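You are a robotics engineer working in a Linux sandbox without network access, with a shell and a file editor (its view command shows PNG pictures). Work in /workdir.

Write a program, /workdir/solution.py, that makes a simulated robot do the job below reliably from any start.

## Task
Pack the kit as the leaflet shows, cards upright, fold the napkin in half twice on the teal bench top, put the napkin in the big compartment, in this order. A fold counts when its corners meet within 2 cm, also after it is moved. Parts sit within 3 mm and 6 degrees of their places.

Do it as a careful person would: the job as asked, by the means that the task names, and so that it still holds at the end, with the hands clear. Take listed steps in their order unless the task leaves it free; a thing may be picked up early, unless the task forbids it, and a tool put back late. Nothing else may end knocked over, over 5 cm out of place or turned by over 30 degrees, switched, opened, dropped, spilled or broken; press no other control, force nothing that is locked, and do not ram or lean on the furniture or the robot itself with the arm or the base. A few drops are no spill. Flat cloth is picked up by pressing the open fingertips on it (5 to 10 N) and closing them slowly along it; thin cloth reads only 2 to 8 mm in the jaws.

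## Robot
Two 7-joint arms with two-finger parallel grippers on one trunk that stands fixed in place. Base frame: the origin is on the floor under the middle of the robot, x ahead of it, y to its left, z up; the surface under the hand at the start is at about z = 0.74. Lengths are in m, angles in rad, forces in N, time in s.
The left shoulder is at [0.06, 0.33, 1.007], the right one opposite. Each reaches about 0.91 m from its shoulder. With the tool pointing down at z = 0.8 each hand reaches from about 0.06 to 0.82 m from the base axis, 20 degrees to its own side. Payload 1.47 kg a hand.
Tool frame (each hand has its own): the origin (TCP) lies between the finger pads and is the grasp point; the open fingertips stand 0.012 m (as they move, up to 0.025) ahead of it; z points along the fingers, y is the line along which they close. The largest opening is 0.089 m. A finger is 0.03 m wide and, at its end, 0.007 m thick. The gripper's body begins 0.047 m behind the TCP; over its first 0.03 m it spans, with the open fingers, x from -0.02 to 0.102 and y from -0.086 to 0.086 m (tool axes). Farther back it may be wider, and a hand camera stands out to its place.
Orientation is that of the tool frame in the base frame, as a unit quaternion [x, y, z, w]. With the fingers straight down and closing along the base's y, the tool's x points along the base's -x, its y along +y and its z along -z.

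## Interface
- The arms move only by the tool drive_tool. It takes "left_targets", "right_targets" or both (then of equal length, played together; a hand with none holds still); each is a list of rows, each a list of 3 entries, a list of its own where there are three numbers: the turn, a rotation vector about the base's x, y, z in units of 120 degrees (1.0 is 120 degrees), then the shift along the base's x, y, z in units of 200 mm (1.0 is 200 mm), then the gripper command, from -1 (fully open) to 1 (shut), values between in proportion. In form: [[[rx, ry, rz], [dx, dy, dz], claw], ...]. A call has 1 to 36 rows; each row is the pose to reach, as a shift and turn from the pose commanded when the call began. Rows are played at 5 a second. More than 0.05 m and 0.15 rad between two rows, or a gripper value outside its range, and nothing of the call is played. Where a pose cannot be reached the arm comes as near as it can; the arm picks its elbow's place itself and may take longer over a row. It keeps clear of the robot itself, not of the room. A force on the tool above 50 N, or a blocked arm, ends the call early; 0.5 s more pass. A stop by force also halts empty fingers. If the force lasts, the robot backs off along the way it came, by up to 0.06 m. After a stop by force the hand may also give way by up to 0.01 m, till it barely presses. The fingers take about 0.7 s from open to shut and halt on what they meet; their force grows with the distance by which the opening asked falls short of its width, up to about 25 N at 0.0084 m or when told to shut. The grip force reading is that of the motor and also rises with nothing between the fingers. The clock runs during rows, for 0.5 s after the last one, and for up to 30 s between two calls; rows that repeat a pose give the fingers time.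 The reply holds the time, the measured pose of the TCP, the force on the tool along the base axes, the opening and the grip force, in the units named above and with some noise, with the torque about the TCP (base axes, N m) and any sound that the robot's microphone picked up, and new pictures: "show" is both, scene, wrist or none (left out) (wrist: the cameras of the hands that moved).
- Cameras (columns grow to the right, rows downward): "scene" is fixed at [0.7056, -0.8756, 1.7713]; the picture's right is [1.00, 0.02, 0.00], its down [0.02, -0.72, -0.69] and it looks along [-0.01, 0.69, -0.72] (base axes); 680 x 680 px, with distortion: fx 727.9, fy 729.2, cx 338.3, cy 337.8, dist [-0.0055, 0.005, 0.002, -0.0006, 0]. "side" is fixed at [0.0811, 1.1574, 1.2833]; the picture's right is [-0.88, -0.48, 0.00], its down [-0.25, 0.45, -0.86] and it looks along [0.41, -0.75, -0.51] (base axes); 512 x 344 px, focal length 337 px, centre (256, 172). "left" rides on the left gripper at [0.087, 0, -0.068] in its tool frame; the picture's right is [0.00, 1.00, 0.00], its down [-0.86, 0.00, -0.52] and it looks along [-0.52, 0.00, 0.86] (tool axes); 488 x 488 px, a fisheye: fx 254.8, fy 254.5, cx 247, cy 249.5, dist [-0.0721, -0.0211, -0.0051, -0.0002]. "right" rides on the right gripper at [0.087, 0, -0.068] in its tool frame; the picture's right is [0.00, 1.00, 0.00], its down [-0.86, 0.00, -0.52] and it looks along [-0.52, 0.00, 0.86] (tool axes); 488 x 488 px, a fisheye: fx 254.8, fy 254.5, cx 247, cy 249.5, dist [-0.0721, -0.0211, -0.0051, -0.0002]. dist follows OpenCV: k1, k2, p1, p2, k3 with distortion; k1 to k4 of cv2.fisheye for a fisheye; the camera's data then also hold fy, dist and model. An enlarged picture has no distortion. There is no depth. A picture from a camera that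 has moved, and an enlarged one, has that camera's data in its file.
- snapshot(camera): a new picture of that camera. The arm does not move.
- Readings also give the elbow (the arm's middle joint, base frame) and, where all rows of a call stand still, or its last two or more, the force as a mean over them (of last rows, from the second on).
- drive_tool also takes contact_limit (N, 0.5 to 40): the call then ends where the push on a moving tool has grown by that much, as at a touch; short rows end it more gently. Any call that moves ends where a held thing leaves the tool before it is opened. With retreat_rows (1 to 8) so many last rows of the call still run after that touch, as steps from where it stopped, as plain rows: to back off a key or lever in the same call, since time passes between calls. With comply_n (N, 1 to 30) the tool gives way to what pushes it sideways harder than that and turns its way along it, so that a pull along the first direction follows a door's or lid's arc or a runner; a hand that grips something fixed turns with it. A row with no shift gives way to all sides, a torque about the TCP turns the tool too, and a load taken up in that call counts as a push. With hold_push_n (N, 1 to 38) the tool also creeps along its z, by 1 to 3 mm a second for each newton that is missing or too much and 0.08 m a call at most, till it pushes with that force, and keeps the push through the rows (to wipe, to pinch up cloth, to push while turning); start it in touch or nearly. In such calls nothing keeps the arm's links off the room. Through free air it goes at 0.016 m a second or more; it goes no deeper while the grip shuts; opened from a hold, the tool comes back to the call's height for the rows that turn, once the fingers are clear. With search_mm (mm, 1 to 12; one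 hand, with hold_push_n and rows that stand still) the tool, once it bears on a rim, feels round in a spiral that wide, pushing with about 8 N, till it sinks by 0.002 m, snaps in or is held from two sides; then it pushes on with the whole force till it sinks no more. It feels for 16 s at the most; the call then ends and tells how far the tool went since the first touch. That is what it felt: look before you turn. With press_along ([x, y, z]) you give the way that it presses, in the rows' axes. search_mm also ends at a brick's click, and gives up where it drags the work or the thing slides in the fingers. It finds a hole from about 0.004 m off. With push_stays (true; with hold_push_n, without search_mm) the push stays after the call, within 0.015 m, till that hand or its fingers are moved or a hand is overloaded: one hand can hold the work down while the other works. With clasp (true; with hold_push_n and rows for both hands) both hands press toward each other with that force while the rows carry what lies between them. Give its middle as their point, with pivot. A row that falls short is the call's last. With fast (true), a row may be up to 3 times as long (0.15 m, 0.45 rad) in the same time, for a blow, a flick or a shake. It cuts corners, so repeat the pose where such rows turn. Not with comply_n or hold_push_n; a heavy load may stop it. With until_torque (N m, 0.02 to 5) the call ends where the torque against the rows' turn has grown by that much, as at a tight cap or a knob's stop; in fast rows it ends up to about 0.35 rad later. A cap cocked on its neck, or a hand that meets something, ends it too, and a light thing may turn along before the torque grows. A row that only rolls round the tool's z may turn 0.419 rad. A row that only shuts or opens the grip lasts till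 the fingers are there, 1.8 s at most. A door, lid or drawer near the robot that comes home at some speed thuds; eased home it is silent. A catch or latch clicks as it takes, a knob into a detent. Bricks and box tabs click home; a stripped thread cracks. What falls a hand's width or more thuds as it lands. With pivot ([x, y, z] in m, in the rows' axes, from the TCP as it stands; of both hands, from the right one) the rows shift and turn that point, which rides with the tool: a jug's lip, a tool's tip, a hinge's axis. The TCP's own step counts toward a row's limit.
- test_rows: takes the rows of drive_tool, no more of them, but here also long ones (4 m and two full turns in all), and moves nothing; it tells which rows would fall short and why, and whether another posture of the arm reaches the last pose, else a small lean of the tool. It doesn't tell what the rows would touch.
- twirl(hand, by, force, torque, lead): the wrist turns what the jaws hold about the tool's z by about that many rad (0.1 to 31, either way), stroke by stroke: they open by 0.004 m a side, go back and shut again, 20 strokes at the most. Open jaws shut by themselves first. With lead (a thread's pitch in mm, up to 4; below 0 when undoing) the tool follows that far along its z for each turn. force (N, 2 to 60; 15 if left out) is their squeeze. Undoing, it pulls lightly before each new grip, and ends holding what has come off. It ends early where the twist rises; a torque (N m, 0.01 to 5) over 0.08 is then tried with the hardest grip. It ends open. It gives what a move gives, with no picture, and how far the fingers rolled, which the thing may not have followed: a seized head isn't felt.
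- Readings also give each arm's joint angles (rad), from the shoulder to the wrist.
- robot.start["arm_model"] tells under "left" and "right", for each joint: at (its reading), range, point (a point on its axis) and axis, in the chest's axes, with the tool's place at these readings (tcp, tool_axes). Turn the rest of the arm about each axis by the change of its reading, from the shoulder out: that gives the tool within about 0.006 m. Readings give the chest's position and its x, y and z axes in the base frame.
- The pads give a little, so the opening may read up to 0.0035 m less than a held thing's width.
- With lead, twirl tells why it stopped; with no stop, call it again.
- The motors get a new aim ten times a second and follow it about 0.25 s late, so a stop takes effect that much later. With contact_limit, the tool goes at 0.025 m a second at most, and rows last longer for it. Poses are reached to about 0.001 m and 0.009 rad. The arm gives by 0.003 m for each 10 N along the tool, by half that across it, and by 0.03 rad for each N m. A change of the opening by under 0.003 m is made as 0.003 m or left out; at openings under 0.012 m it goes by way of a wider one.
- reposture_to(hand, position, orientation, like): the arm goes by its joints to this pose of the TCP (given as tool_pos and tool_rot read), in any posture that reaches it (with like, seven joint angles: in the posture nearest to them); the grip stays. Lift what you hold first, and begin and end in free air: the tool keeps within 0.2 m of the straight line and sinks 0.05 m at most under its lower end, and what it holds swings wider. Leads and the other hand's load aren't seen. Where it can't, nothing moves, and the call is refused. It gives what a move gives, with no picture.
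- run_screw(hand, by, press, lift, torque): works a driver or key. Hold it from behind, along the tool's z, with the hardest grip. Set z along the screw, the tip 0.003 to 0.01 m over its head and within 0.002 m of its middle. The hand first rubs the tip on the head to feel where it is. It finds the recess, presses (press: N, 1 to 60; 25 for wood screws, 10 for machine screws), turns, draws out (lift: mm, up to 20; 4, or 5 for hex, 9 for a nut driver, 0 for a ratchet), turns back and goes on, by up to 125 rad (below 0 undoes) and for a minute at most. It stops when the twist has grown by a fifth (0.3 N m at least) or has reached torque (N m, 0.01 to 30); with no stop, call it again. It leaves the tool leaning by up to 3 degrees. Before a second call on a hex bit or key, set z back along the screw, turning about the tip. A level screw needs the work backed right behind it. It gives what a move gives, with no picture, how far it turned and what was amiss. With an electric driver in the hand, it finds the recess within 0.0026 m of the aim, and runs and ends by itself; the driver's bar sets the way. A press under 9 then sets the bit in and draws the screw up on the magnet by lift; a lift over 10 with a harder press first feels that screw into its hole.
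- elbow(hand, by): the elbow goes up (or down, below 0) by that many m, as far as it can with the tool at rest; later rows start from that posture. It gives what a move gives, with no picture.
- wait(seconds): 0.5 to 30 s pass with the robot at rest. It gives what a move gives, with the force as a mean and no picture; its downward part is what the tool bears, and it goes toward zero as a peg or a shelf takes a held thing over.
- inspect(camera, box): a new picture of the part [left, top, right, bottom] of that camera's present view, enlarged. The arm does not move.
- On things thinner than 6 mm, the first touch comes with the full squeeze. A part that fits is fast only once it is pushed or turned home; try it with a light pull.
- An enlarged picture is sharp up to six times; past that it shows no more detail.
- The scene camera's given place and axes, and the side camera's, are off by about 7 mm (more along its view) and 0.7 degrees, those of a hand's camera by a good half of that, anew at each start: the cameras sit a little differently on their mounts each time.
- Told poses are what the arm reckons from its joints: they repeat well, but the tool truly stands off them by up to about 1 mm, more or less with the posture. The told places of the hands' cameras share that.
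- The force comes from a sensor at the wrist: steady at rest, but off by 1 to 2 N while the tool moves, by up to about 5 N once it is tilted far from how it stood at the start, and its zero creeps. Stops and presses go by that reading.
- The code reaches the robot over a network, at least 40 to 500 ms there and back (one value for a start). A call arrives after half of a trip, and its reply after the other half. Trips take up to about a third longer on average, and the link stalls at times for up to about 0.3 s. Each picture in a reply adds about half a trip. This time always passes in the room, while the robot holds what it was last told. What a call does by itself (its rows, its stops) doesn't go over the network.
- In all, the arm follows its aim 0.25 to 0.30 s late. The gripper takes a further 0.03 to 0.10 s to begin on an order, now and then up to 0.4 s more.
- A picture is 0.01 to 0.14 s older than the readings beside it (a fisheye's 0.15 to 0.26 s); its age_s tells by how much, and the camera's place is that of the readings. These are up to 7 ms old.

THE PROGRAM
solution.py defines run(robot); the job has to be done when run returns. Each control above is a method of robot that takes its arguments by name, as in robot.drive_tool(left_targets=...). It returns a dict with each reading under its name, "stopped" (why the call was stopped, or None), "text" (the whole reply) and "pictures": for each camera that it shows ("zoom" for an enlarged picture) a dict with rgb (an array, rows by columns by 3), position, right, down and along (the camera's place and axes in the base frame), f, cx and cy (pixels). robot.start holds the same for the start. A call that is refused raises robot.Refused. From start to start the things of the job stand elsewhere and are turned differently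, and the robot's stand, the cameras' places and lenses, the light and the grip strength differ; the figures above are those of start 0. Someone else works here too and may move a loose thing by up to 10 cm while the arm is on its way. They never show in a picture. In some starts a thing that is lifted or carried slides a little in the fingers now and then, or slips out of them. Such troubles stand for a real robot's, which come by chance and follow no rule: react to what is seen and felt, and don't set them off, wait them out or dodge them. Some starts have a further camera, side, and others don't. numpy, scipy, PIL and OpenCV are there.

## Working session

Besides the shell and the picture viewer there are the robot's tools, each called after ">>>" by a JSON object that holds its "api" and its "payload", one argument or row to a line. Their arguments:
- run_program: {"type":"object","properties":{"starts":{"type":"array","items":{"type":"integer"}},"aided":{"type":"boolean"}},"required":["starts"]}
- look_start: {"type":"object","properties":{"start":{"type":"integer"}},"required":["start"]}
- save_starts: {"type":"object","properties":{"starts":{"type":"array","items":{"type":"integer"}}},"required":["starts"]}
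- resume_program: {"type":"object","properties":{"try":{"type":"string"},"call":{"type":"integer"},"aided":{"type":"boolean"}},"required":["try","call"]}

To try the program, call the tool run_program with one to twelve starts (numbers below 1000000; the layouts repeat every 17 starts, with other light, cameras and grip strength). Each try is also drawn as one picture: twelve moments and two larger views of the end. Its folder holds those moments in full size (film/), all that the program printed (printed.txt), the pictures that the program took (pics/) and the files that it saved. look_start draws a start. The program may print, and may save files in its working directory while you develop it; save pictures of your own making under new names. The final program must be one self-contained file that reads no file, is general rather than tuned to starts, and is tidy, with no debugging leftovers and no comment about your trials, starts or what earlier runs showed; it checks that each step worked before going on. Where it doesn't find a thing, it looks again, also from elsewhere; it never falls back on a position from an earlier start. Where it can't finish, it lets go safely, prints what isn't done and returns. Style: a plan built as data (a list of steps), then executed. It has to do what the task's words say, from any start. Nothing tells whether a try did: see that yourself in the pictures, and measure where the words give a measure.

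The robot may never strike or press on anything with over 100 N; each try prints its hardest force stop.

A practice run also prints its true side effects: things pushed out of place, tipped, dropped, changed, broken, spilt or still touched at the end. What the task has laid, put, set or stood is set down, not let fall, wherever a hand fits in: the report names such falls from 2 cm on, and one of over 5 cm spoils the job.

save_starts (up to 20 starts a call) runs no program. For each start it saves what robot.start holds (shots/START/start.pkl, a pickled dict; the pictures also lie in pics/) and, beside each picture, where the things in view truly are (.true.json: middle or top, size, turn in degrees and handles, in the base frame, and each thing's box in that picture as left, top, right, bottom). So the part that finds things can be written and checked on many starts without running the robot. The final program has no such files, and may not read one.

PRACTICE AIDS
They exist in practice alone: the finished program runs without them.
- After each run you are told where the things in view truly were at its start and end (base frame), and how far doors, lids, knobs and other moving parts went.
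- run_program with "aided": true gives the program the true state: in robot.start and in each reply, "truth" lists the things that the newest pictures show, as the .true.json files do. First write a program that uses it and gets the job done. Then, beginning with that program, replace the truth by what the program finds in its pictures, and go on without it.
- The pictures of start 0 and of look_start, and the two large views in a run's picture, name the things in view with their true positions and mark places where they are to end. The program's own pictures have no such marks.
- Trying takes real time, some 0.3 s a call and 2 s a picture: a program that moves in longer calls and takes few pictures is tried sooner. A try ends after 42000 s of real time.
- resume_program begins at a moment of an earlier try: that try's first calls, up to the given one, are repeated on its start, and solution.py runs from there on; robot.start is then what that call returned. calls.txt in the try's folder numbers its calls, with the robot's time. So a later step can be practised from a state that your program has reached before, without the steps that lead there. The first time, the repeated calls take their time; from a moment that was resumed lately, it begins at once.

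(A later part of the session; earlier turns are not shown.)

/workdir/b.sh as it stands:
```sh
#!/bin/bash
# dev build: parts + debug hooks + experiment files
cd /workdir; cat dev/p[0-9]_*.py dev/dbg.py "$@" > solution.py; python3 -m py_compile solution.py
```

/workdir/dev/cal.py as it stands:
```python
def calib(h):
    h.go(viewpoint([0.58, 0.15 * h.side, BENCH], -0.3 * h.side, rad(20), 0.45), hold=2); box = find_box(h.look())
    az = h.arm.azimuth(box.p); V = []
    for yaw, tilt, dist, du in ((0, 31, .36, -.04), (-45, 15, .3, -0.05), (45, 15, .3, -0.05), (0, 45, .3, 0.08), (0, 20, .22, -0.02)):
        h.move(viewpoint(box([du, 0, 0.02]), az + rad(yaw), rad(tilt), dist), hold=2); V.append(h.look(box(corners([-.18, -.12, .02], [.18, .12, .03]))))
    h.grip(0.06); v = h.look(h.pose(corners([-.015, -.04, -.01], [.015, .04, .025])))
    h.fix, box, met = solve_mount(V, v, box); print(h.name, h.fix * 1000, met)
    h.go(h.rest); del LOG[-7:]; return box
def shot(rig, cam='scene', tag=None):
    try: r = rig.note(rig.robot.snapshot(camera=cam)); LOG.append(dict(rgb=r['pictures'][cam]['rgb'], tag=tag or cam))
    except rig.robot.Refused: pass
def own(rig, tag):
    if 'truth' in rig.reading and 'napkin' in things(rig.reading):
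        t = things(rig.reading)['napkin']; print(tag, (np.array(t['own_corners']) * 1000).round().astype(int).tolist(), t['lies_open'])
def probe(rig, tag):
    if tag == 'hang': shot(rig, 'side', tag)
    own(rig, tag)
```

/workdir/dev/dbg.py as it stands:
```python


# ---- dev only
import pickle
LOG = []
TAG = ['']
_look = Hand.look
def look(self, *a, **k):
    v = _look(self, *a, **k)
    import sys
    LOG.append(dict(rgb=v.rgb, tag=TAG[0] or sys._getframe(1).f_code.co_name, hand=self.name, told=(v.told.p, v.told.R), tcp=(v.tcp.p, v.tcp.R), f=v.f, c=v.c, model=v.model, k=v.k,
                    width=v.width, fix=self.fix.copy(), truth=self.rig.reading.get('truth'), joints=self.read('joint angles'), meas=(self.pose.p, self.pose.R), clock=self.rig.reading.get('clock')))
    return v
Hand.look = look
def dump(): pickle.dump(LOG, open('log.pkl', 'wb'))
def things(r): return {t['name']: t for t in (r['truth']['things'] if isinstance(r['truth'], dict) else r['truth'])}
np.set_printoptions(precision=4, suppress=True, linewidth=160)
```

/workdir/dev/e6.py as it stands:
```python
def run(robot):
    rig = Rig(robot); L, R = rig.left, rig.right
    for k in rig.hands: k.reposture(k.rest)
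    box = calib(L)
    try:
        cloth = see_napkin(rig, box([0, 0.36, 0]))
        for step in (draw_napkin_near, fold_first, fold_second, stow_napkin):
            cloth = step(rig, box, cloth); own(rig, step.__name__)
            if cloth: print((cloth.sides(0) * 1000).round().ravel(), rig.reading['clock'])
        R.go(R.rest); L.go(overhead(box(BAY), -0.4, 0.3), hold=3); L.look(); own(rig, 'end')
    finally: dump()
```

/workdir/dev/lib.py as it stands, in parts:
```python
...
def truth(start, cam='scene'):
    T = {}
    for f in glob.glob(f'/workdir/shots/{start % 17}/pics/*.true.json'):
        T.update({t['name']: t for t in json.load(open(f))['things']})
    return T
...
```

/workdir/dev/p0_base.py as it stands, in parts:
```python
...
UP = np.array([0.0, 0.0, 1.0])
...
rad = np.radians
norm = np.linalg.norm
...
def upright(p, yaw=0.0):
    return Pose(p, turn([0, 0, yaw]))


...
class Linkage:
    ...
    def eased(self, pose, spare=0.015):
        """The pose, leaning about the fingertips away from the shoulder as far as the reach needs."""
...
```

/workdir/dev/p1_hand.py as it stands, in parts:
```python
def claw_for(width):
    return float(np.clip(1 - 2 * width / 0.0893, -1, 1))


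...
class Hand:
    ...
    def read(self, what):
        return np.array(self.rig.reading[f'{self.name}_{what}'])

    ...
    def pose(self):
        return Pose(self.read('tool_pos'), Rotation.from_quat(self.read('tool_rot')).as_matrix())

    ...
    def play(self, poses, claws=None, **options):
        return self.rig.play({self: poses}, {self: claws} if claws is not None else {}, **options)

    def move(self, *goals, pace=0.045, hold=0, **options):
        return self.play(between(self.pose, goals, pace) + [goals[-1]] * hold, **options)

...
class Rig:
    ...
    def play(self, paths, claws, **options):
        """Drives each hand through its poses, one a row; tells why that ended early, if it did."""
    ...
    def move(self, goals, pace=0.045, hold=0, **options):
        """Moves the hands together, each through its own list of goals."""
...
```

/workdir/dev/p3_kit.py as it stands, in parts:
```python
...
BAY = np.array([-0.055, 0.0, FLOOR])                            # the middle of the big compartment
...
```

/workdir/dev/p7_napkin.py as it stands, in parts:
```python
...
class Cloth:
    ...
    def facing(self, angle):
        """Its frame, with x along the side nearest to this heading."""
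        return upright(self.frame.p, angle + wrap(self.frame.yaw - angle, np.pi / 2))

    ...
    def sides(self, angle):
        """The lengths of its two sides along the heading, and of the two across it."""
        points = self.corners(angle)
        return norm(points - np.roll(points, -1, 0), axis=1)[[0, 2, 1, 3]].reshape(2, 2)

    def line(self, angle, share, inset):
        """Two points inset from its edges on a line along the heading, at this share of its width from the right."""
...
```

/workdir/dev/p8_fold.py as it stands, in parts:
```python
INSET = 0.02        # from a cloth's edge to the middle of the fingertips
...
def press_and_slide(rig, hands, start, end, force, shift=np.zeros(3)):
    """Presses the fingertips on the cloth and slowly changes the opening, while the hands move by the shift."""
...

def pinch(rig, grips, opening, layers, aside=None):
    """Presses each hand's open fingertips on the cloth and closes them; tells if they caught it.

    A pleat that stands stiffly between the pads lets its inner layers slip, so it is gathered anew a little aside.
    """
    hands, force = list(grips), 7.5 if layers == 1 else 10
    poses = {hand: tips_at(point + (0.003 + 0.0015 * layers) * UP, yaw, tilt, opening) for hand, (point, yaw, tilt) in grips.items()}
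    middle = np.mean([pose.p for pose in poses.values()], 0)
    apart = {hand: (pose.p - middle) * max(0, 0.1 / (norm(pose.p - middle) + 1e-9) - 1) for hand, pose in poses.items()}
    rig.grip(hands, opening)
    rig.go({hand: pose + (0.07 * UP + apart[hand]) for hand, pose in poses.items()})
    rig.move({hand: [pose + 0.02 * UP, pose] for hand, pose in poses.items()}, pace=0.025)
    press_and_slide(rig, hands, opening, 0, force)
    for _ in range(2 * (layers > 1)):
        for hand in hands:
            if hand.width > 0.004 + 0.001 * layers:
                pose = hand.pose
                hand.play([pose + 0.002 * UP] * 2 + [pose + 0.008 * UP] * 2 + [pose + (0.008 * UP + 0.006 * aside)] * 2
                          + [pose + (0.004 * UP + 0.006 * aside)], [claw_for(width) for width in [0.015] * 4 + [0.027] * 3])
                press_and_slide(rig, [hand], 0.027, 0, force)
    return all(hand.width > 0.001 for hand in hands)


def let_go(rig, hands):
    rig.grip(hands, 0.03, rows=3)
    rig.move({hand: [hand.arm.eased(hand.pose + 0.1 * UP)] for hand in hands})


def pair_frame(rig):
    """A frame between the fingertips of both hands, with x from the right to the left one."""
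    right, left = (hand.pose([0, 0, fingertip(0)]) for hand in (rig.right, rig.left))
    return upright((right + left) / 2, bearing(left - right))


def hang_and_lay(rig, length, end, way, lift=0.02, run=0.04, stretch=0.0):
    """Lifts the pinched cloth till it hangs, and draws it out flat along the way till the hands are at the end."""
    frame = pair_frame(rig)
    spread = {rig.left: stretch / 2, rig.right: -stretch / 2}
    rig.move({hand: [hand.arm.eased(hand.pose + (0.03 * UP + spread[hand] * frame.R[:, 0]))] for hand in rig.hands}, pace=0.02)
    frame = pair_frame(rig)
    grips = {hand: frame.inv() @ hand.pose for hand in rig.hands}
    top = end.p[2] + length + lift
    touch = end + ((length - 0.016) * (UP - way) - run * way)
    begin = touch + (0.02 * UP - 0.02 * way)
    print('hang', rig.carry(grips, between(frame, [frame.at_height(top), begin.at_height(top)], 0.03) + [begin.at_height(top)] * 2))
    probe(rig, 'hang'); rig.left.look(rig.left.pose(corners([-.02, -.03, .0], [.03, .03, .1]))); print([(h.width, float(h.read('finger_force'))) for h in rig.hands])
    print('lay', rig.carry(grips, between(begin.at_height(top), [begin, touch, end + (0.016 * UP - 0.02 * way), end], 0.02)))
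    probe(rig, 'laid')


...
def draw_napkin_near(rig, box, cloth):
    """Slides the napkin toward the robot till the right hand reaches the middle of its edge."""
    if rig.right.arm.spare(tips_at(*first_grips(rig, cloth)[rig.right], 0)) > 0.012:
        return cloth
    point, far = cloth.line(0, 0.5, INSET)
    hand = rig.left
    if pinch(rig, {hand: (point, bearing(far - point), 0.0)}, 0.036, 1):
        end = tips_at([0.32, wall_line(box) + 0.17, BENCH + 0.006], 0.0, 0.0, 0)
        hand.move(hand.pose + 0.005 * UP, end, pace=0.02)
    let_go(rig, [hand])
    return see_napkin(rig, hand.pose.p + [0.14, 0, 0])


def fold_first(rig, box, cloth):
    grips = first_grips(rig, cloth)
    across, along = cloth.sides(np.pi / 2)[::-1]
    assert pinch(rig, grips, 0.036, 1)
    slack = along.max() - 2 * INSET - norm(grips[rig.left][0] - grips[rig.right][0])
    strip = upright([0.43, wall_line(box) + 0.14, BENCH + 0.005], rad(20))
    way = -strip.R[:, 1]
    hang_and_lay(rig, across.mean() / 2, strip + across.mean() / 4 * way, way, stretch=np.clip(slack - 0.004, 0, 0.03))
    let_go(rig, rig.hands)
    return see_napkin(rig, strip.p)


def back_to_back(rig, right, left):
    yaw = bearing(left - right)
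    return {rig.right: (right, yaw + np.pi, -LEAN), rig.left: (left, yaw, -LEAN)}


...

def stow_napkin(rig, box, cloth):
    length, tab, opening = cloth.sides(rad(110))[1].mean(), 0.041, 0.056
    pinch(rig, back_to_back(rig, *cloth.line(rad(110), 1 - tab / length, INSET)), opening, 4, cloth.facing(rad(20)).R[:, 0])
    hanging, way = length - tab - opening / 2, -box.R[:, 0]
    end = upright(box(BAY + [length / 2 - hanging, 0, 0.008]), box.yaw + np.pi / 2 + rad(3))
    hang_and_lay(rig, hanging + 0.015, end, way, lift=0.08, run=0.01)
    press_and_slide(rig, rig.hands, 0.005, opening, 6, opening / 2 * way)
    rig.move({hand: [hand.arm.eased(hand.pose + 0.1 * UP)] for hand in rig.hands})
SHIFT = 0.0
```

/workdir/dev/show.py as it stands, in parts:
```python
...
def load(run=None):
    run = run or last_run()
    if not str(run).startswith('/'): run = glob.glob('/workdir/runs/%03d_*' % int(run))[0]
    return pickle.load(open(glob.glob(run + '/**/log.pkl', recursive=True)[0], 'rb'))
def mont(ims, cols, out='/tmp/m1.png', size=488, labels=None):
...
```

>>> {"api": "resume_program", "payload": {
  "try": "015_start0",
  "call": 46,
  "aided": true
}}

```text
start 0: the program ran to its end; ended at 185 s after 36 calls; force stops 0; side effects: none; picture: runs/025_start0/film.png
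truly, at the start (base frame, m): gift box middle [0.646, 0.064, 0.758], turned -89.0 degrees; dill seed jar middle [0.852, -0.324, 0.773], turned 113.0 degrees; mustard seed jar middle [0.646, -0.213, 0.773], turned -30.0 degrees; chilli flake jar middle [0.744, -0.319, 0.773], turned -59.0 degrees; peppercorn jar middle [0.513, -0.295, 0.773], turned 111.0 degrees; garlic bulb middle [0.748, -0.182, 0.766], turned 120.0 degrees; salt pot middle [0.579, -0.267, 0.769], turned -10.0 degrees; vinegar bottle middle [0.74, -0.253, 0.793], turned 151.0 degrees; wooden tamper middle [0.379, -0.115, 0.785], turned -33.0 degrees; box divider middle [0.63, -0.123, 0.767], turned 0.0 degrees; gift card middle [0.8, -0.122, 0.773], turned 0.0 degrees; kit price ticket middle [0.899, -0.119, 0.769], turned -76.0 degrees; napkin middle [0.617, 0.405, 0.742], its own corners [[0.417, 0.49, 0.741], [0.532, 0.207, 0.741], [0.819, 0.317, 0.741], [0.699, 0.609, 0.741]], 93% lying open; teal bench top top [0.663, 0.19, 0.74], turned -90.0 degrees; big compartment top [0.59, 0.063, 0.746], turned -89.0 degrees; cup tread middle [0.538, -0.71, 0.746], turned -90.0 degrees
truly, at the end (base frame, m): gift box middle [0.646, 0.064, 0.758], turned -89.0 degrees; dill seed jar middle [0.852, -0.324, 0.773], turned 113.0 degrees; mustard seed jar middle [0.646, -0.213, 0.773], turned -30.0 degrees; chilli flake jar middle [0.744, -0.319, 0.773], turned -59.0 degrees; peppercorn jar middle [0.513, -0.295, 0.773], turned 111.0 degrees; garlic bulb middle [0.748, -0.182, 0.766], turned 120.0 degrees; salt pot middle [0.579, -0.267, 0.769], turned -10.0 degrees; vinegar bottle middle [0.74, -0.253, 0.793], turned 151.0 degrees; wooden tamper middle [0.379, -0.115, 0.785], turned -33.0 degrees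; box divider middle [0.63, -0.123, 0.767], turned 0.0 degrees; gift card middle [0.8, -0.122, 0.773], turned 0.0 degrees; kit price ticket middle [0.899, -0.119, 0.769], turned -76.0 degrees; napkin middle [0.604, 0.069, 0.753], its own corners [[0.665, 0.152, 0.75], [0.662, 0.151, 0.747], [0.676, 0.141, 0.747], [0.664, 0.15, 0.749]], 20% lying open; teal bench top top [0.663, 0.19, 0.74], turned -90.0 degrees; big compartment top [0.59, 0.063, 0.746], turned -89.0 degrees; divider rack middle [0.685, -0.123, 0.748], turned 0.0 degrees
slide None [('right', 0.0027, 9.7, 25.1), ('left', 0.0027, 11.7, 25.0)]
slid [[537, 436, 742], [286, 353, 741], [281, 350, 741], [538, 432, 741]] 0.43
hang None
hang [[534, 433, 792], [517, 428, 794], [525, 416, 778], [529, 430, 789]] 0.06
[(0.0027, 25.3), (0.0027, 25.3)]
lay None
laid [[455, 408, 744], [440, 408, 741], [462, 399, 741], [455, 403, 743]] 0.23
fold_second [[452, 415, 744], [437, 414, 741], [460, 408, 741], [453, 411, 743]] 0.26
[158. 161. 158. 156.] 137.2
slide None [('right', 0.0053, 10.6, 16.3), ('left', 0.0073, 7.6, 5.6)]
slid [[423, 413, 744], [415, 412, 741], [438, 406, 741], [427, 410, 743]] 0.19
hang None
hang [[714, 150, 852], [701, 149, 847], [695, 137, 836], [704, 148, 852]] 0.05
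[(0.0045, 25.3), (0.0047, 15.9)]
lay None
laid [[668, 153, 750], [666, 150, 747], [679, 141, 747], [667, 150, 749]] 0.18
slide None [('left', 0.056, -0.1, 0.0), ('right', 0.056, 3.2, 1.0)]
slid [[666, 154, 750], [663, 152, 747], [677, 143, 747], [665, 151, 749]] 0.21
stow_napkin [[665, 152, 750], [662, 151, 747], [676, 141, 747], [664, 150, 749]] 0.2
end [[665, 152, 750], [662, 151, 747], [676, 141, 747], [664, 150, 749]] 0.2
```

```bash
cd /workdir && python3 dev/show.py - "[i for i in range(1,len(L)) if L[i]['tag']!='hang' and L[i].get('hand')=='left']" 5 300
```

```text
(no output)
```

View /tmp/m1.png

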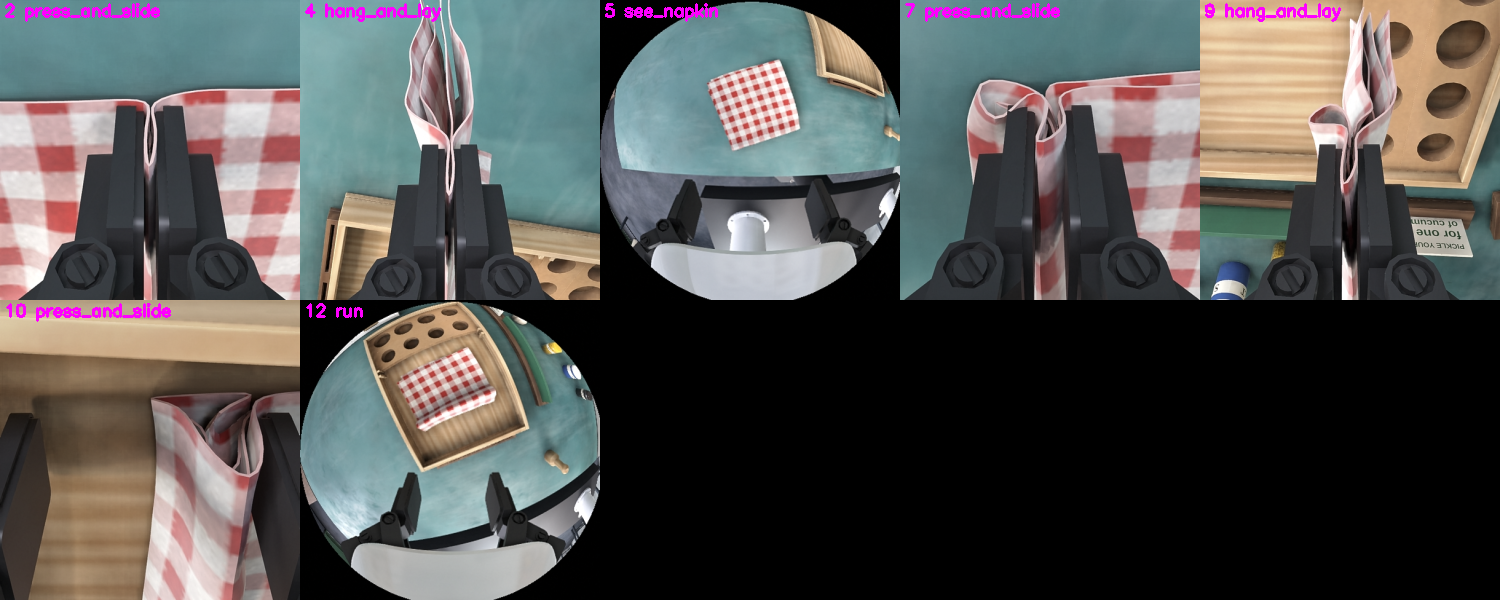

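```bash
cd /workdir && python3 - <<'E'
import sys; sys.path.insert(0,'dev')
from lib import *
for s in range(17):
    t=truth(s)['napkin']; C=np.array(t['own_corners'])
    print(s,(norm(C-np.roll(C,-1,0),axis=1)*1000).round().astype(int),t['lies_open'],end=' | ')
print(t)
L=load(25); v=L[0]['rgb']; mont([v[60:330,110:380], L[5]['rgb'][60:280,140:360]],2,size=700)
E
```

```text
0 [305 307 316 306] 0.93 | 1 [306 308 315 308] 0.92 | 2 [305 308 315 306] 0.93 | 3 [306 307 315 307] 0.93 | 4 [306 307 315 307] 0.92 | 5 [305 308 314 307] 0.92 | 6 [306 307 316 307] 0.92 | 7 [305 308 316 307] 0.93 | 8 [306 307 314 307] 0.93 | 9 [307 307 316 307] 0.92 | 10 [307 306 315 307] 0.92 | 11 [306 307 315 306] 0.92 | 12 [307 308 315 307] 0.92 | 13 [306 308 314 307] 0.92 | 14 [307 308 315 307] 0.93 | 15 [307 307 315 307] 0.93 | 16 [306 307 315 306] 0.93 | {'name': 'napkin', 'centre': [0.617, 0.219, 0.742], 'corners': [[0.451, 0.359, 0.741], [0.478, 0.054, 0.741], [0.784, 0.075, 0.741], [0.756, 0.389, 0.741]], 'top_z': 0.762, 'own_corners': [[0.451, 0.359, 0.741], [0.478, 0.054, 0.741], [0.784, 0.075, 0.741], [0.756, 0.389, 0.741]], 'lies_open': 0.93, 'box': [223, 170, 407, 331]}
```

View /tmp/m1.png

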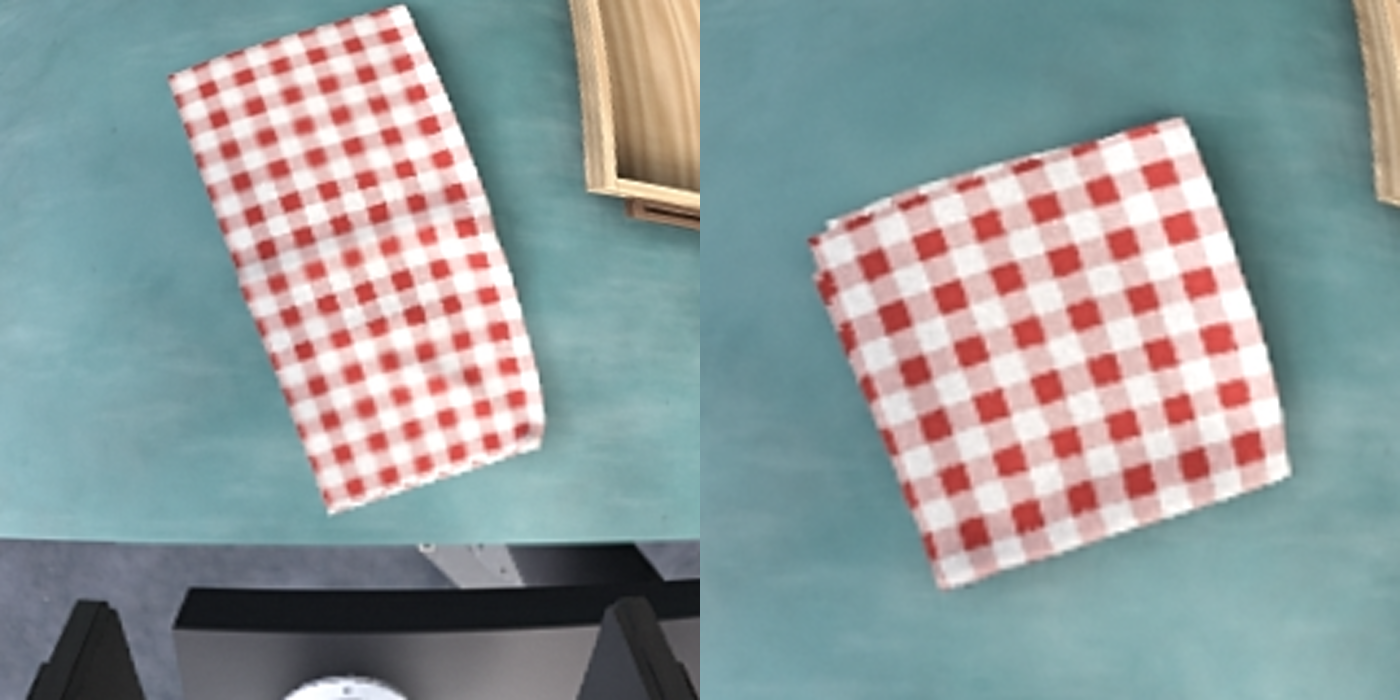

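```bash
cd /workdir && python3 - <<'E'
s=open('dev/p8_fold.py').read()
s=s.replace('''def pinch(rig, grips, opening, layers, aside=None):''','''def pinch(rig, grips, opening, layers, aside=None, shift=np.zeros(3)):''')
s=s.replace("    press_and_slide(rig, hands, opening, 0, force)\n","    press_and_slide(rig, hands, opening, 0, force, shift)\n")
a=s.index('def hang_and_lay'); b=s.index("    frame = pair_frame(rig)\n    grips")
s=s[:a]+'''def pull_taut(rig):
    """Draws the hands apart till the cloth between them pulls."""
    way = pair_frame(rig).R[:, 0]
    for _ in range(8):
        before = (rig.left.read('contact_force') - rig.right.read('contact_force')) @ way / 2
        rig.move({hand: [hand.arm.eased(hand.pose + 0.002 * hand.side * way)] for hand in rig.hands}, hold=2)
        pull = -(rig.left.read('contact_force') - rig.right.read('contact_force')) @ way / 2
        print('taut', round(norm(rig.left.pose.p - rig.right.pose.p), 4), round(pull, 2), rig.left.width, rig.right.width)
        if pull > 1.5:
            break


def hang_and_lay(rig, length, end, way, lift=0.02, run=0.04, taut=False):
    """Lifts the pinched cloth till it hangs, and draws it out flat along the way till the hands are at the end."""
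    rig.move({hand: [hand.arm.eased(hand.pose + 0.03 * UP)] for hand in rig.hands}, pace=0.02)
    if taut:
        pull_taut(rig)
'''+s[b:]
s=s.replace("    slack = along.max() - 2 * INSET - norm(grips[rig.left][0] - grips[rig.right][0])\n","").replace("stretch=np.clip(slack - 0.004, 0, 0.03)","taut=True")
a=s.index('def stow_napkin')
s=s[:a]+'''def stow_napkin(rig, box, cloth):
    length, tab, opening = cloth.sides(rad(110))[1].mean(), TAB, TAB + 0.008
    back = cloth.facing(rad(20)).R[:, 0]
    pinch(rig, back_to_back(rig, *cloth.line(rad(110), 1 - (tab - opening / 2) / length, INSET)), opening, 4, back, opening / 2 * back)
    hanging, way = length - tab, -box.R[:, 0]
    end = upright(box(BAY + [length / 2 - hanging, 0, 0.008]), box.yaw + np.pi / 2 + rad(3))
    hang_and_lay(rig, hanging + 0.005, end, way, lift=0.08, run=0.01)
    let_go(rig, rig.hands)
SHIFT, TAB = 0.0, 0.038
'''
s=s.replace("for _ in range(2 * (layers > 1)):","for _ in range(2 * (layers == 2)):")
open('dev/p8_fold.py','w').write(s)
E
./b.sh dev/cal.py dev/e6.py && echo ok
```

```text
ok
```

>>> {"api": "run_program", "payload": {
  "starts": [0],
  "aided": true
}}

```text
start 0: the program ran to its end; ended at 210 s after 97 calls; force stops 0; side effects: none; picture: runs/026_start0/film.png
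truly, at the start (base frame, m): gift box middle [0.646, 0.064, 0.758], turned -89.0 degrees; dill seed jar middle [0.852, -0.324, 0.773], turned 113.0 degrees; mustard seed jar middle [0.646, -0.213, 0.773], turned -30.0 degrees; chilli flake jar middle [0.744, -0.319, 0.773], turned -59.0 degrees; peppercorn jar middle [0.513, -0.295, 0.773], turned 111.0 degrees; garlic bulb middle [0.748, -0.182, 0.766], turned 120.0 degrees; salt pot middle [0.579, -0.267, 0.769], turned -10.0 degrees; vinegar bottle middle [0.74, -0.253, 0.793], turned 151.0 degrees; wooden tamper middle [0.379, -0.115, 0.785], turned -33.0 degrees; box divider middle [0.63, -0.123, 0.767], turned 0.0 degrees; gift card middle [0.8, -0.122, 0.773], turned 0.0 degrees; kit price ticket middle [0.899, -0.119, 0.769], turned -76.0 degrees; napkin middle [0.617, 0.405, 0.742], its own corners [[0.417, 0.49, 0.741], [0.532, 0.207, 0.741], [0.819, 0.317, 0.741], [0.699, 0.609, 0.741]], 93% lying open; teal bench top top [0.663, 0.19, 0.74], turned -90.0 degrees; big compartment top [0.59, 0.063, 0.746], turned -89.0 degrees; cup tread middle [0.538, -0.71, 0.746], turned -90.0 degrees
truly, at the end (base frame, m): gift box middle [0.646, 0.064, 0.758], turned -89.0 degrees; dill seed jar middle [0.852, -0.324, 0.773], turned 113.0 degrees; mustard seed jar middle [0.646, -0.213, 0.773], turned -30.0 degrees; chilli flake jar middle [0.744, -0.319, 0.773], turned -59.0 degrees; peppercorn jar middle [0.513, -0.295, 0.773], turned 111.0 degrees; garlic bulb middle [0.748, -0.182, 0.766], turned 120.0 degrees; salt pot middle [0.579, -0.267, 0.769], turned -10.0 degrees; vinegar bottle middle [0.74, -0.253, 0.793], turned 151.0 degrees; wooden tamper middle [0.379, -0.115, 0.785], turned -33.0 degrees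; box divider middle [0.63, -0.123, 0.767], turned 0.0 degrees; gift card middle [0.8, -0.122, 0.773], turned 0.0 degrees; kit price ticket middle [0.899, -0.119, 0.769], turned -76.0 degrees; napkin middle [0.604, 0.065, 0.75], its own corners [[0.665, 0.157, 0.748], [0.667, 0.122, 0.747], [0.688, 0.128, 0.747], [0.661, 0.156, 0.747]], 26% lying open; teal bench top top [0.663, 0.19, 0.74], turned -90.0 degrees; big compartment top [0.59, 0.063, 0.746], turned -89.0 degrees; divider rack middle [0.685, -0.123, 0.748], turned 0.0 degrees
left [-0.0039  0.7993 -4.6858  3.2448 -3.1278  0.7041] 0.962000962000962
slide None [('left', 0.002, 7.2, 21.0)]
slid [[416, 480, 741], [525, 214, 741], [819, 317, 741], [699, 609, 741]] 0.91
draw_napkin_near [[290, 510, 741], [321, 203, 741], [626, 231, 741], [590, 541, 741]] 0.92
[304. 299. 309. 306.] 59.5
slide None [('right', 0.002, 8.7, 24.7), ('left', 0.002, 7.0, 24.5)]
slid [[303, 516, 741], [336, 200, 741], [614, 224, 741], [583, 542, 741]] 0.88
taut 0.247 -0.05 0.002 0.002
taut 0.2506 -0.04 0.002 0.002
taut 0.255 0.04 0.002 0.002
taut 0.2592 0.25 0.002 0.002
taut 0.2634 0.2 0.002 0.002
taut 0.2672 0.01 0.002 0.002
taut 0.2711 -0.01 0.002 0.002
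taut 0.2749 0.08 0.002 0.002
hang None
hang [[534, 504, 770], [237, 401, 768], [235, 388, 767], [535, 492, 768]] 0.08
[(0.002, 24.9), (0.002, 24.9)]
lay None
laid [[554, 446, 742], [255, 334, 742], [254, 335, 741], [554, 443, 741]] 0.5
fold_first [[555, 445, 742], [258, 344, 742], [256, 345, 741], [554, 442, 741]] 0.51
[316. 313. 156. 143.] 108.2
slide None [('right', 0.0107, 10.5, 24.8), ('left', 0.0105, 11.6, 24.3)]
slid [[537, 440, 742], [280, 353, 741], [277, 352, 741], [537, 437, 741]] 0.44
slide None [('right', 0.006, 9.0, 3.3)]
slid [[535, 442, 742], [283, 347, 741], [279, 345, 741], [535, 440, 741]] 0.44
slide None [('left', 0.0055, 11.3, 3.9)]
slid [[525, 445, 742], [290, 357, 741], [283, 352, 741], [525, 442, 741]] 0.43
hang None
hang [[528, 439, 804], [520, 426, 793], [520, 416, 777], [522, 439, 803]] 0.07
[(0.0032, 24.9), (0.0027, 24.8)]
lay None
laid [[432, 420, 743], [434, 414, 741], [453, 408, 741], [431, 419, 742]] 0.23
fold_second [[430, 425, 743], [432, 419, 741], [452, 415, 741], [429, 423, 742]] 0.27
[159. 152. 160. 158.] 171.8
slide None [('right', 0.0067, 8.8, 3.9), ('left', 0.0027, 11.2, 24.5)]
slid [[432, 427, 743], [433, 420, 741], [452, 416, 741], [429, 425, 742]] 0.22
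hang None
hang [[705, 151, 844], [691, 119, 815], [695, 101, 813], [699, 145, 842]] 0.07
[(0.0027, 24.9), (0.0067, 2.8)]
lay None
laid [[663, 152, 748], [665, 116, 746], [686, 121, 747], [659, 150, 747]] 0.22
stow_napkin [[665, 157, 748], [667, 122, 747], [688, 128, 747], [661, 156, 747]] 0.26
end [[665, 157, 748], [667, 122, 747], [688, 128, 747], [661, 156, 747]] 0.26
```

```bash
cd /workdir && python3 dev/show.py - "[i for i in range(1,len(L)) if L[i]['tag']!='hang' and L[i].get('hand')=='left'][-10:]" 5 300
```

```text
(no output)
```

View /tmp/m1.png

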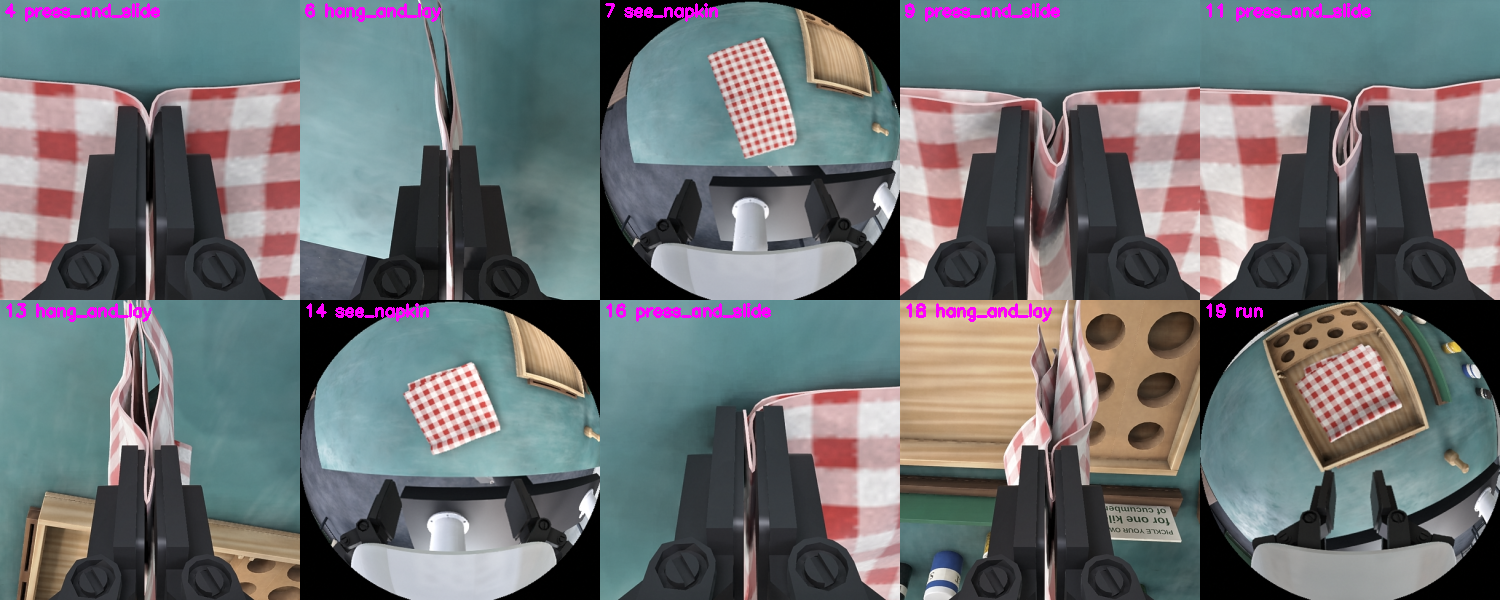

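```bash
cd /workdir && python3 - <<'E'
import sys; sys.path.insert(0,'dev')
from show import *
A=load(26); B=load(25)
print([(i,l['tag']) for i,l in enumerate(A)][5:15])
mont([A[9]['rgb'][100:330,60:400],A[13]['rgb'][0:330,80:410],B[4]['rgb'][0:330,80:410],A[7]['rgb'][50:270,140:360],A[12]['rgb'][20:160,150:290],A[8]['rgb'][100:330,60:400]],3,size=520)
E
```

```text
[(5, 'hang'), (6, 'hang_and_lay'), (7, 'see_napkin'), (8, 'press_and_slide'), (9, 'press_and_slide'), (10, 'press_and_slide'), (11, 'press_and_slide'), (12, 'hang'), (13, 'hang_and_lay'), (14, 'see_napkin')]
```

View /tmp/m1.png

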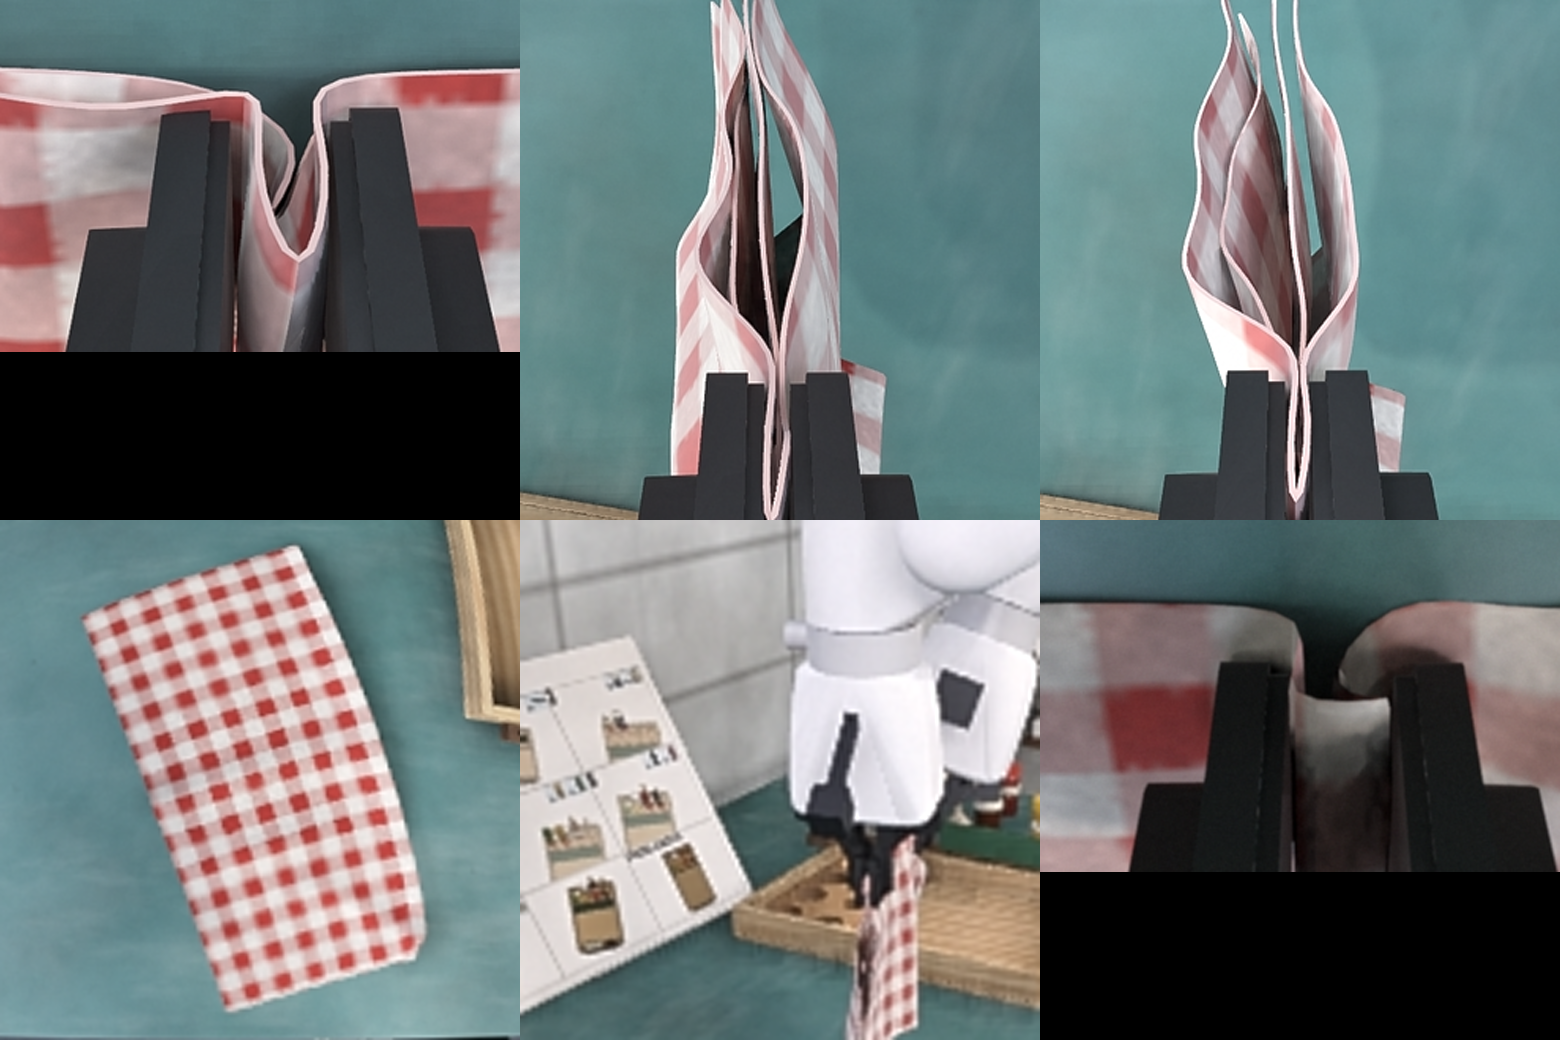

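```bash
cd /workdir && python3 - <<'E'
s=open('dev/p8_fold.py').read()
a=s.index('def let_go'); b=s.index('def pair_frame')
s=s[:a]+'''def let_go(rig, hands, way, wipe=0.025, opening=0.04):
    """Opens the fingers ahead, wipes the pleat over with the finger behind it, and lifts the hands."""
    steps = [(share * opening / 2, 0.0, share * opening) for share in (0.3, 0.6, 1, 1)]
    steps += [(opening / 2 + share * wipe, share * 0.008, opening) for share in (0.3, 0.6, 1)]
    rig.play({hand: [hand.pose + (ahead * way + up * UP) for ahead, up, _ in steps] for hand in hands},
             {hand: [claw_for(width) for _, _, width in steps] for hand in hands})
    rig.move({hand: [hand.arm.eased(hand.pose + 0.1 * UP)] for hand in hands})


'''+s[b:]
s=s.replace("    let_go(rig, [hand])\n","    let_go(rig, [hand], np.zeros(3))\n").replace("let_go(rig, rig.hands)","let_go(rig, rig.hands, way)")
s=s.replace("    for _ in range(8):\n        before = (rig.left.read('contact_force') - rig.right.read('contact_force')) @ way / 2\n","    for step in [0.012] + [0.002] * 7:\n").replace("hand.pose + 0.002 * hand.side","hand.pose + step * hand.side")
a=s.index('def stow_napkin')
s=s[:a]+'''def stow_napkin(rig, box, cloth):
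    length, tab, opening = cloth.sides(rad(110))[1].mean(), TAB, OPENING
    pinch(rig, back_to_back(rig, *cloth.line(rad(110), 1 - tab / length, INSET)), opening, 4, cloth.facing(rad(20)).R[:, 0])
    hanging, way = length - tab - opening / 2, -box.R[:, 0]
    end = upright(box(BAY + [length / 2 - hanging + HIGH, 0, 0.008 + HIGH]), box.yaw + np.pi / 2 + rad(3))
    hang_and_lay(rig, hanging + 0.005 - HIGH, end, way, lift=0.08, run=0.01)
    let_go(rig, rig.hands, way, 0.01, 0.06)
SHIFT, TAB, OPENING, HIGH = 0.0, 0.038, 0.056, 0.015
'''
s=s.replace("for _ in range(2 * (layers == 2)):","for _ in range(2 * (layers > 1)):")
s=s.replace("if hand.width > 0.004 + 0.001 * layers:","if hand.width > 0.0035 + 0.001 * layers and hand.read('finger_force') > 12:")
open('dev/p8_fold.py','w').write(s)
E
./b.sh dev/cal.py dev/e6.py && echo ok
```

```text
ok
```

>>> {"api": "run_program", "payload": {
  "starts": [0],
  "aided": true
}}

```text
start 0: the program crashed; ended at 124 s after 61 calls; force stops 0; side effects: none; picture: runs/027_start0/film.png
truly, at the start (base frame, m): gift box middle [0.646, 0.064, 0.758], turned -89.0 degrees; dill seed jar middle [0.852, -0.324, 0.773], turned 113.0 degrees; mustard seed jar middle [0.646, -0.213, 0.773], turned -30.0 degrees; chilli flake jar middle [0.744, -0.319, 0.773], turned -59.0 degrees; peppercorn jar middle [0.513, -0.295, 0.773], turned 111.0 degrees; garlic bulb middle [0.748, -0.182, 0.766], turned 120.0 degrees; salt pot middle [0.579, -0.267, 0.769], turned -10.0 degrees; vinegar bottle middle [0.74, -0.253, 0.793], turned 151.0 degrees; wooden tamper middle [0.379, -0.115, 0.785], turned -33.0 degrees; box divider middle [0.63, -0.123, 0.767], turned 0.0 degrees; gift card middle [0.8, -0.122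, 0.773], turned 0.0 degrees; kit price ticket middle [0.899, -0.119, 0.769], turned -76.0 degrees; napkin middle [0.617, 0.405, 0.742], its own corners [[0.417, 0.49, 0.741], [0.532, 0.207, 0.741], [0.819, 0.317, 0.741], [0.699, 0.609, 0.741]], 93% lying open; teal bench top top [0.663, 0.19, 0.74], turned -90.0 degrees; big compartment top [0.59, 0.063, 0.746], turned -89.0 degrees; cup tread middle [0.538, -0.71, 0.746], turned -90.0 degrees
truly, at the end (base frame, m): gift box middle [0.646, 0.064, 0.758], turned -89.0 degrees; dill seed jar middle [0.852, -0.324, 0.773], turned 113.0 degrees; mustard seed jar middle [0.646, -0.213, 0.773], turned -30.0 degrees; chilli flake jar middle [0.744, -0.319, 0.773], turned -59.0 degrees; peppercorn jar middle [0.513, -0.295, 0.773], turned 111.0 degrees; garlic bulb middle [0.748, -0.182, 0.766], turned 120.0 degrees; salt pot middle [0.579, -0.267, 0.769], turned -10.0 degrees; vinegar bottle middle [0.74, -0.253, 0.793], turned 151.0 degrees; wooden tamper middle [0.379, -0.115, 0.785], turned -33.0 degrees; box divider middle [0.63, -0.123, 0.767], turned 0.0 degrees; gift card middle [0.8, -0.122, 0.773], turned 0.0 degrees; kit price ticket middle [0.899, -0.119, 0.769], turned -76.0 degrees; napkin middle [0.376, 0.426, 0.752], its own corners [[0.519, 0.487, 0.741], [0.232, 0.397, 0.74], [0.227, 0.395, 0.741], [0.521, 0.483, 0.743]], 30% lying open; teal bench top top [0.663, 0.19, 0.74], turned -90.0 degrees; big compartment top [0.59, 0.063, 0.746], turned -89.0 degrees
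left [-0.0002  0.7936 -4.714   3.2431 -2.967   1.2102] 0.9605199807414541
slide None [('left', 0.002, 7.4, 24.0)]
slid [[416, 480, 741], [525, 214, 741], [819, 317, 741], [699, 609, 741]] 0.91
draw_napkin_near [[291, 509, 741], [319, 205, 741], [625, 229, 741], [592, 540, 741]] 0.92
[306. 299. 308. 303.] 60.5
slide None [('right', 0.002, 7.3, 24.7), ('left', 0.0065, 7.7, 2.0)]
slid [[306, 518, 741], [333, 202, 741], [614, 224, 741], [585, 542, 741]] 0.88
taut 0.2668 -0.05 0.002 0.002
taut 0.2704 0.05 0.002 0.002
taut 0.2744 0.2 0.002 0.002
taut 0.2783 0.36 0.002 0.002
taut 0.2817 2.18 0.002 0.002
hang None
hang [[538, 496, 770], [239, 403, 768], [236, 392, 766], [537, 490, 769]] 0.06
[(0.002, 25.1), (0.002, 24.6)]
lay stopped in row 2 (left hand): the arm was blocked (arm near the other arm); the commanded pose is now the measured one
laid [[538, 497, 768], [240, 395, 766], [238, 383, 765], [536, 492, 768]] 0.06
fold_first [[519, 487, 741], [232, 397, 740], [227, 395, 741], [521, 483, 743]] 0.3
[326. 315. 105.  91.] 108.0
slide None [('right', 0.0, -0.1, 20.2), ('left', 0.0, 9.2, 19.5)]
slid [[519, 487, 741], [232, 397, 740], [227, 395, 741], [521, 483, 743]] 0.3
Traceback (most recent call last):
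  File "solution.py", line 917, in run
    cloth = step(rig, box, cloth); own(rig, step.__name__)
  File "solution.py", line 860, in fold_second
    assert pinch(rig, back_to_back(rig, *cloth.line(rad(110), 0.5 - SHIFT / 2 / length, INSET)), 0.054, 2, cloth.facing(rad(20)).R[:, 0])
           ~~~~~^^^^^^^^^^^^^^^^^^^^^^^^^^^^^^^^^^^^^^^^^^^^^^^^^^^^^^^^^^^^^^^^^^^^^^^^^^^^^^^^^^^^^^^^^^^^^^^^^^^^^^^^^^^^^^^^^^^^^^^^^
AssertionError
```

```bash
cd /workdir && python3 dev/show.py - "[i for i in range(1,len(L)) if L[i]['tag']!='hang' and L[i].get('hand')=='left'][-8:]" 4 340
```

```text
(no output)
```

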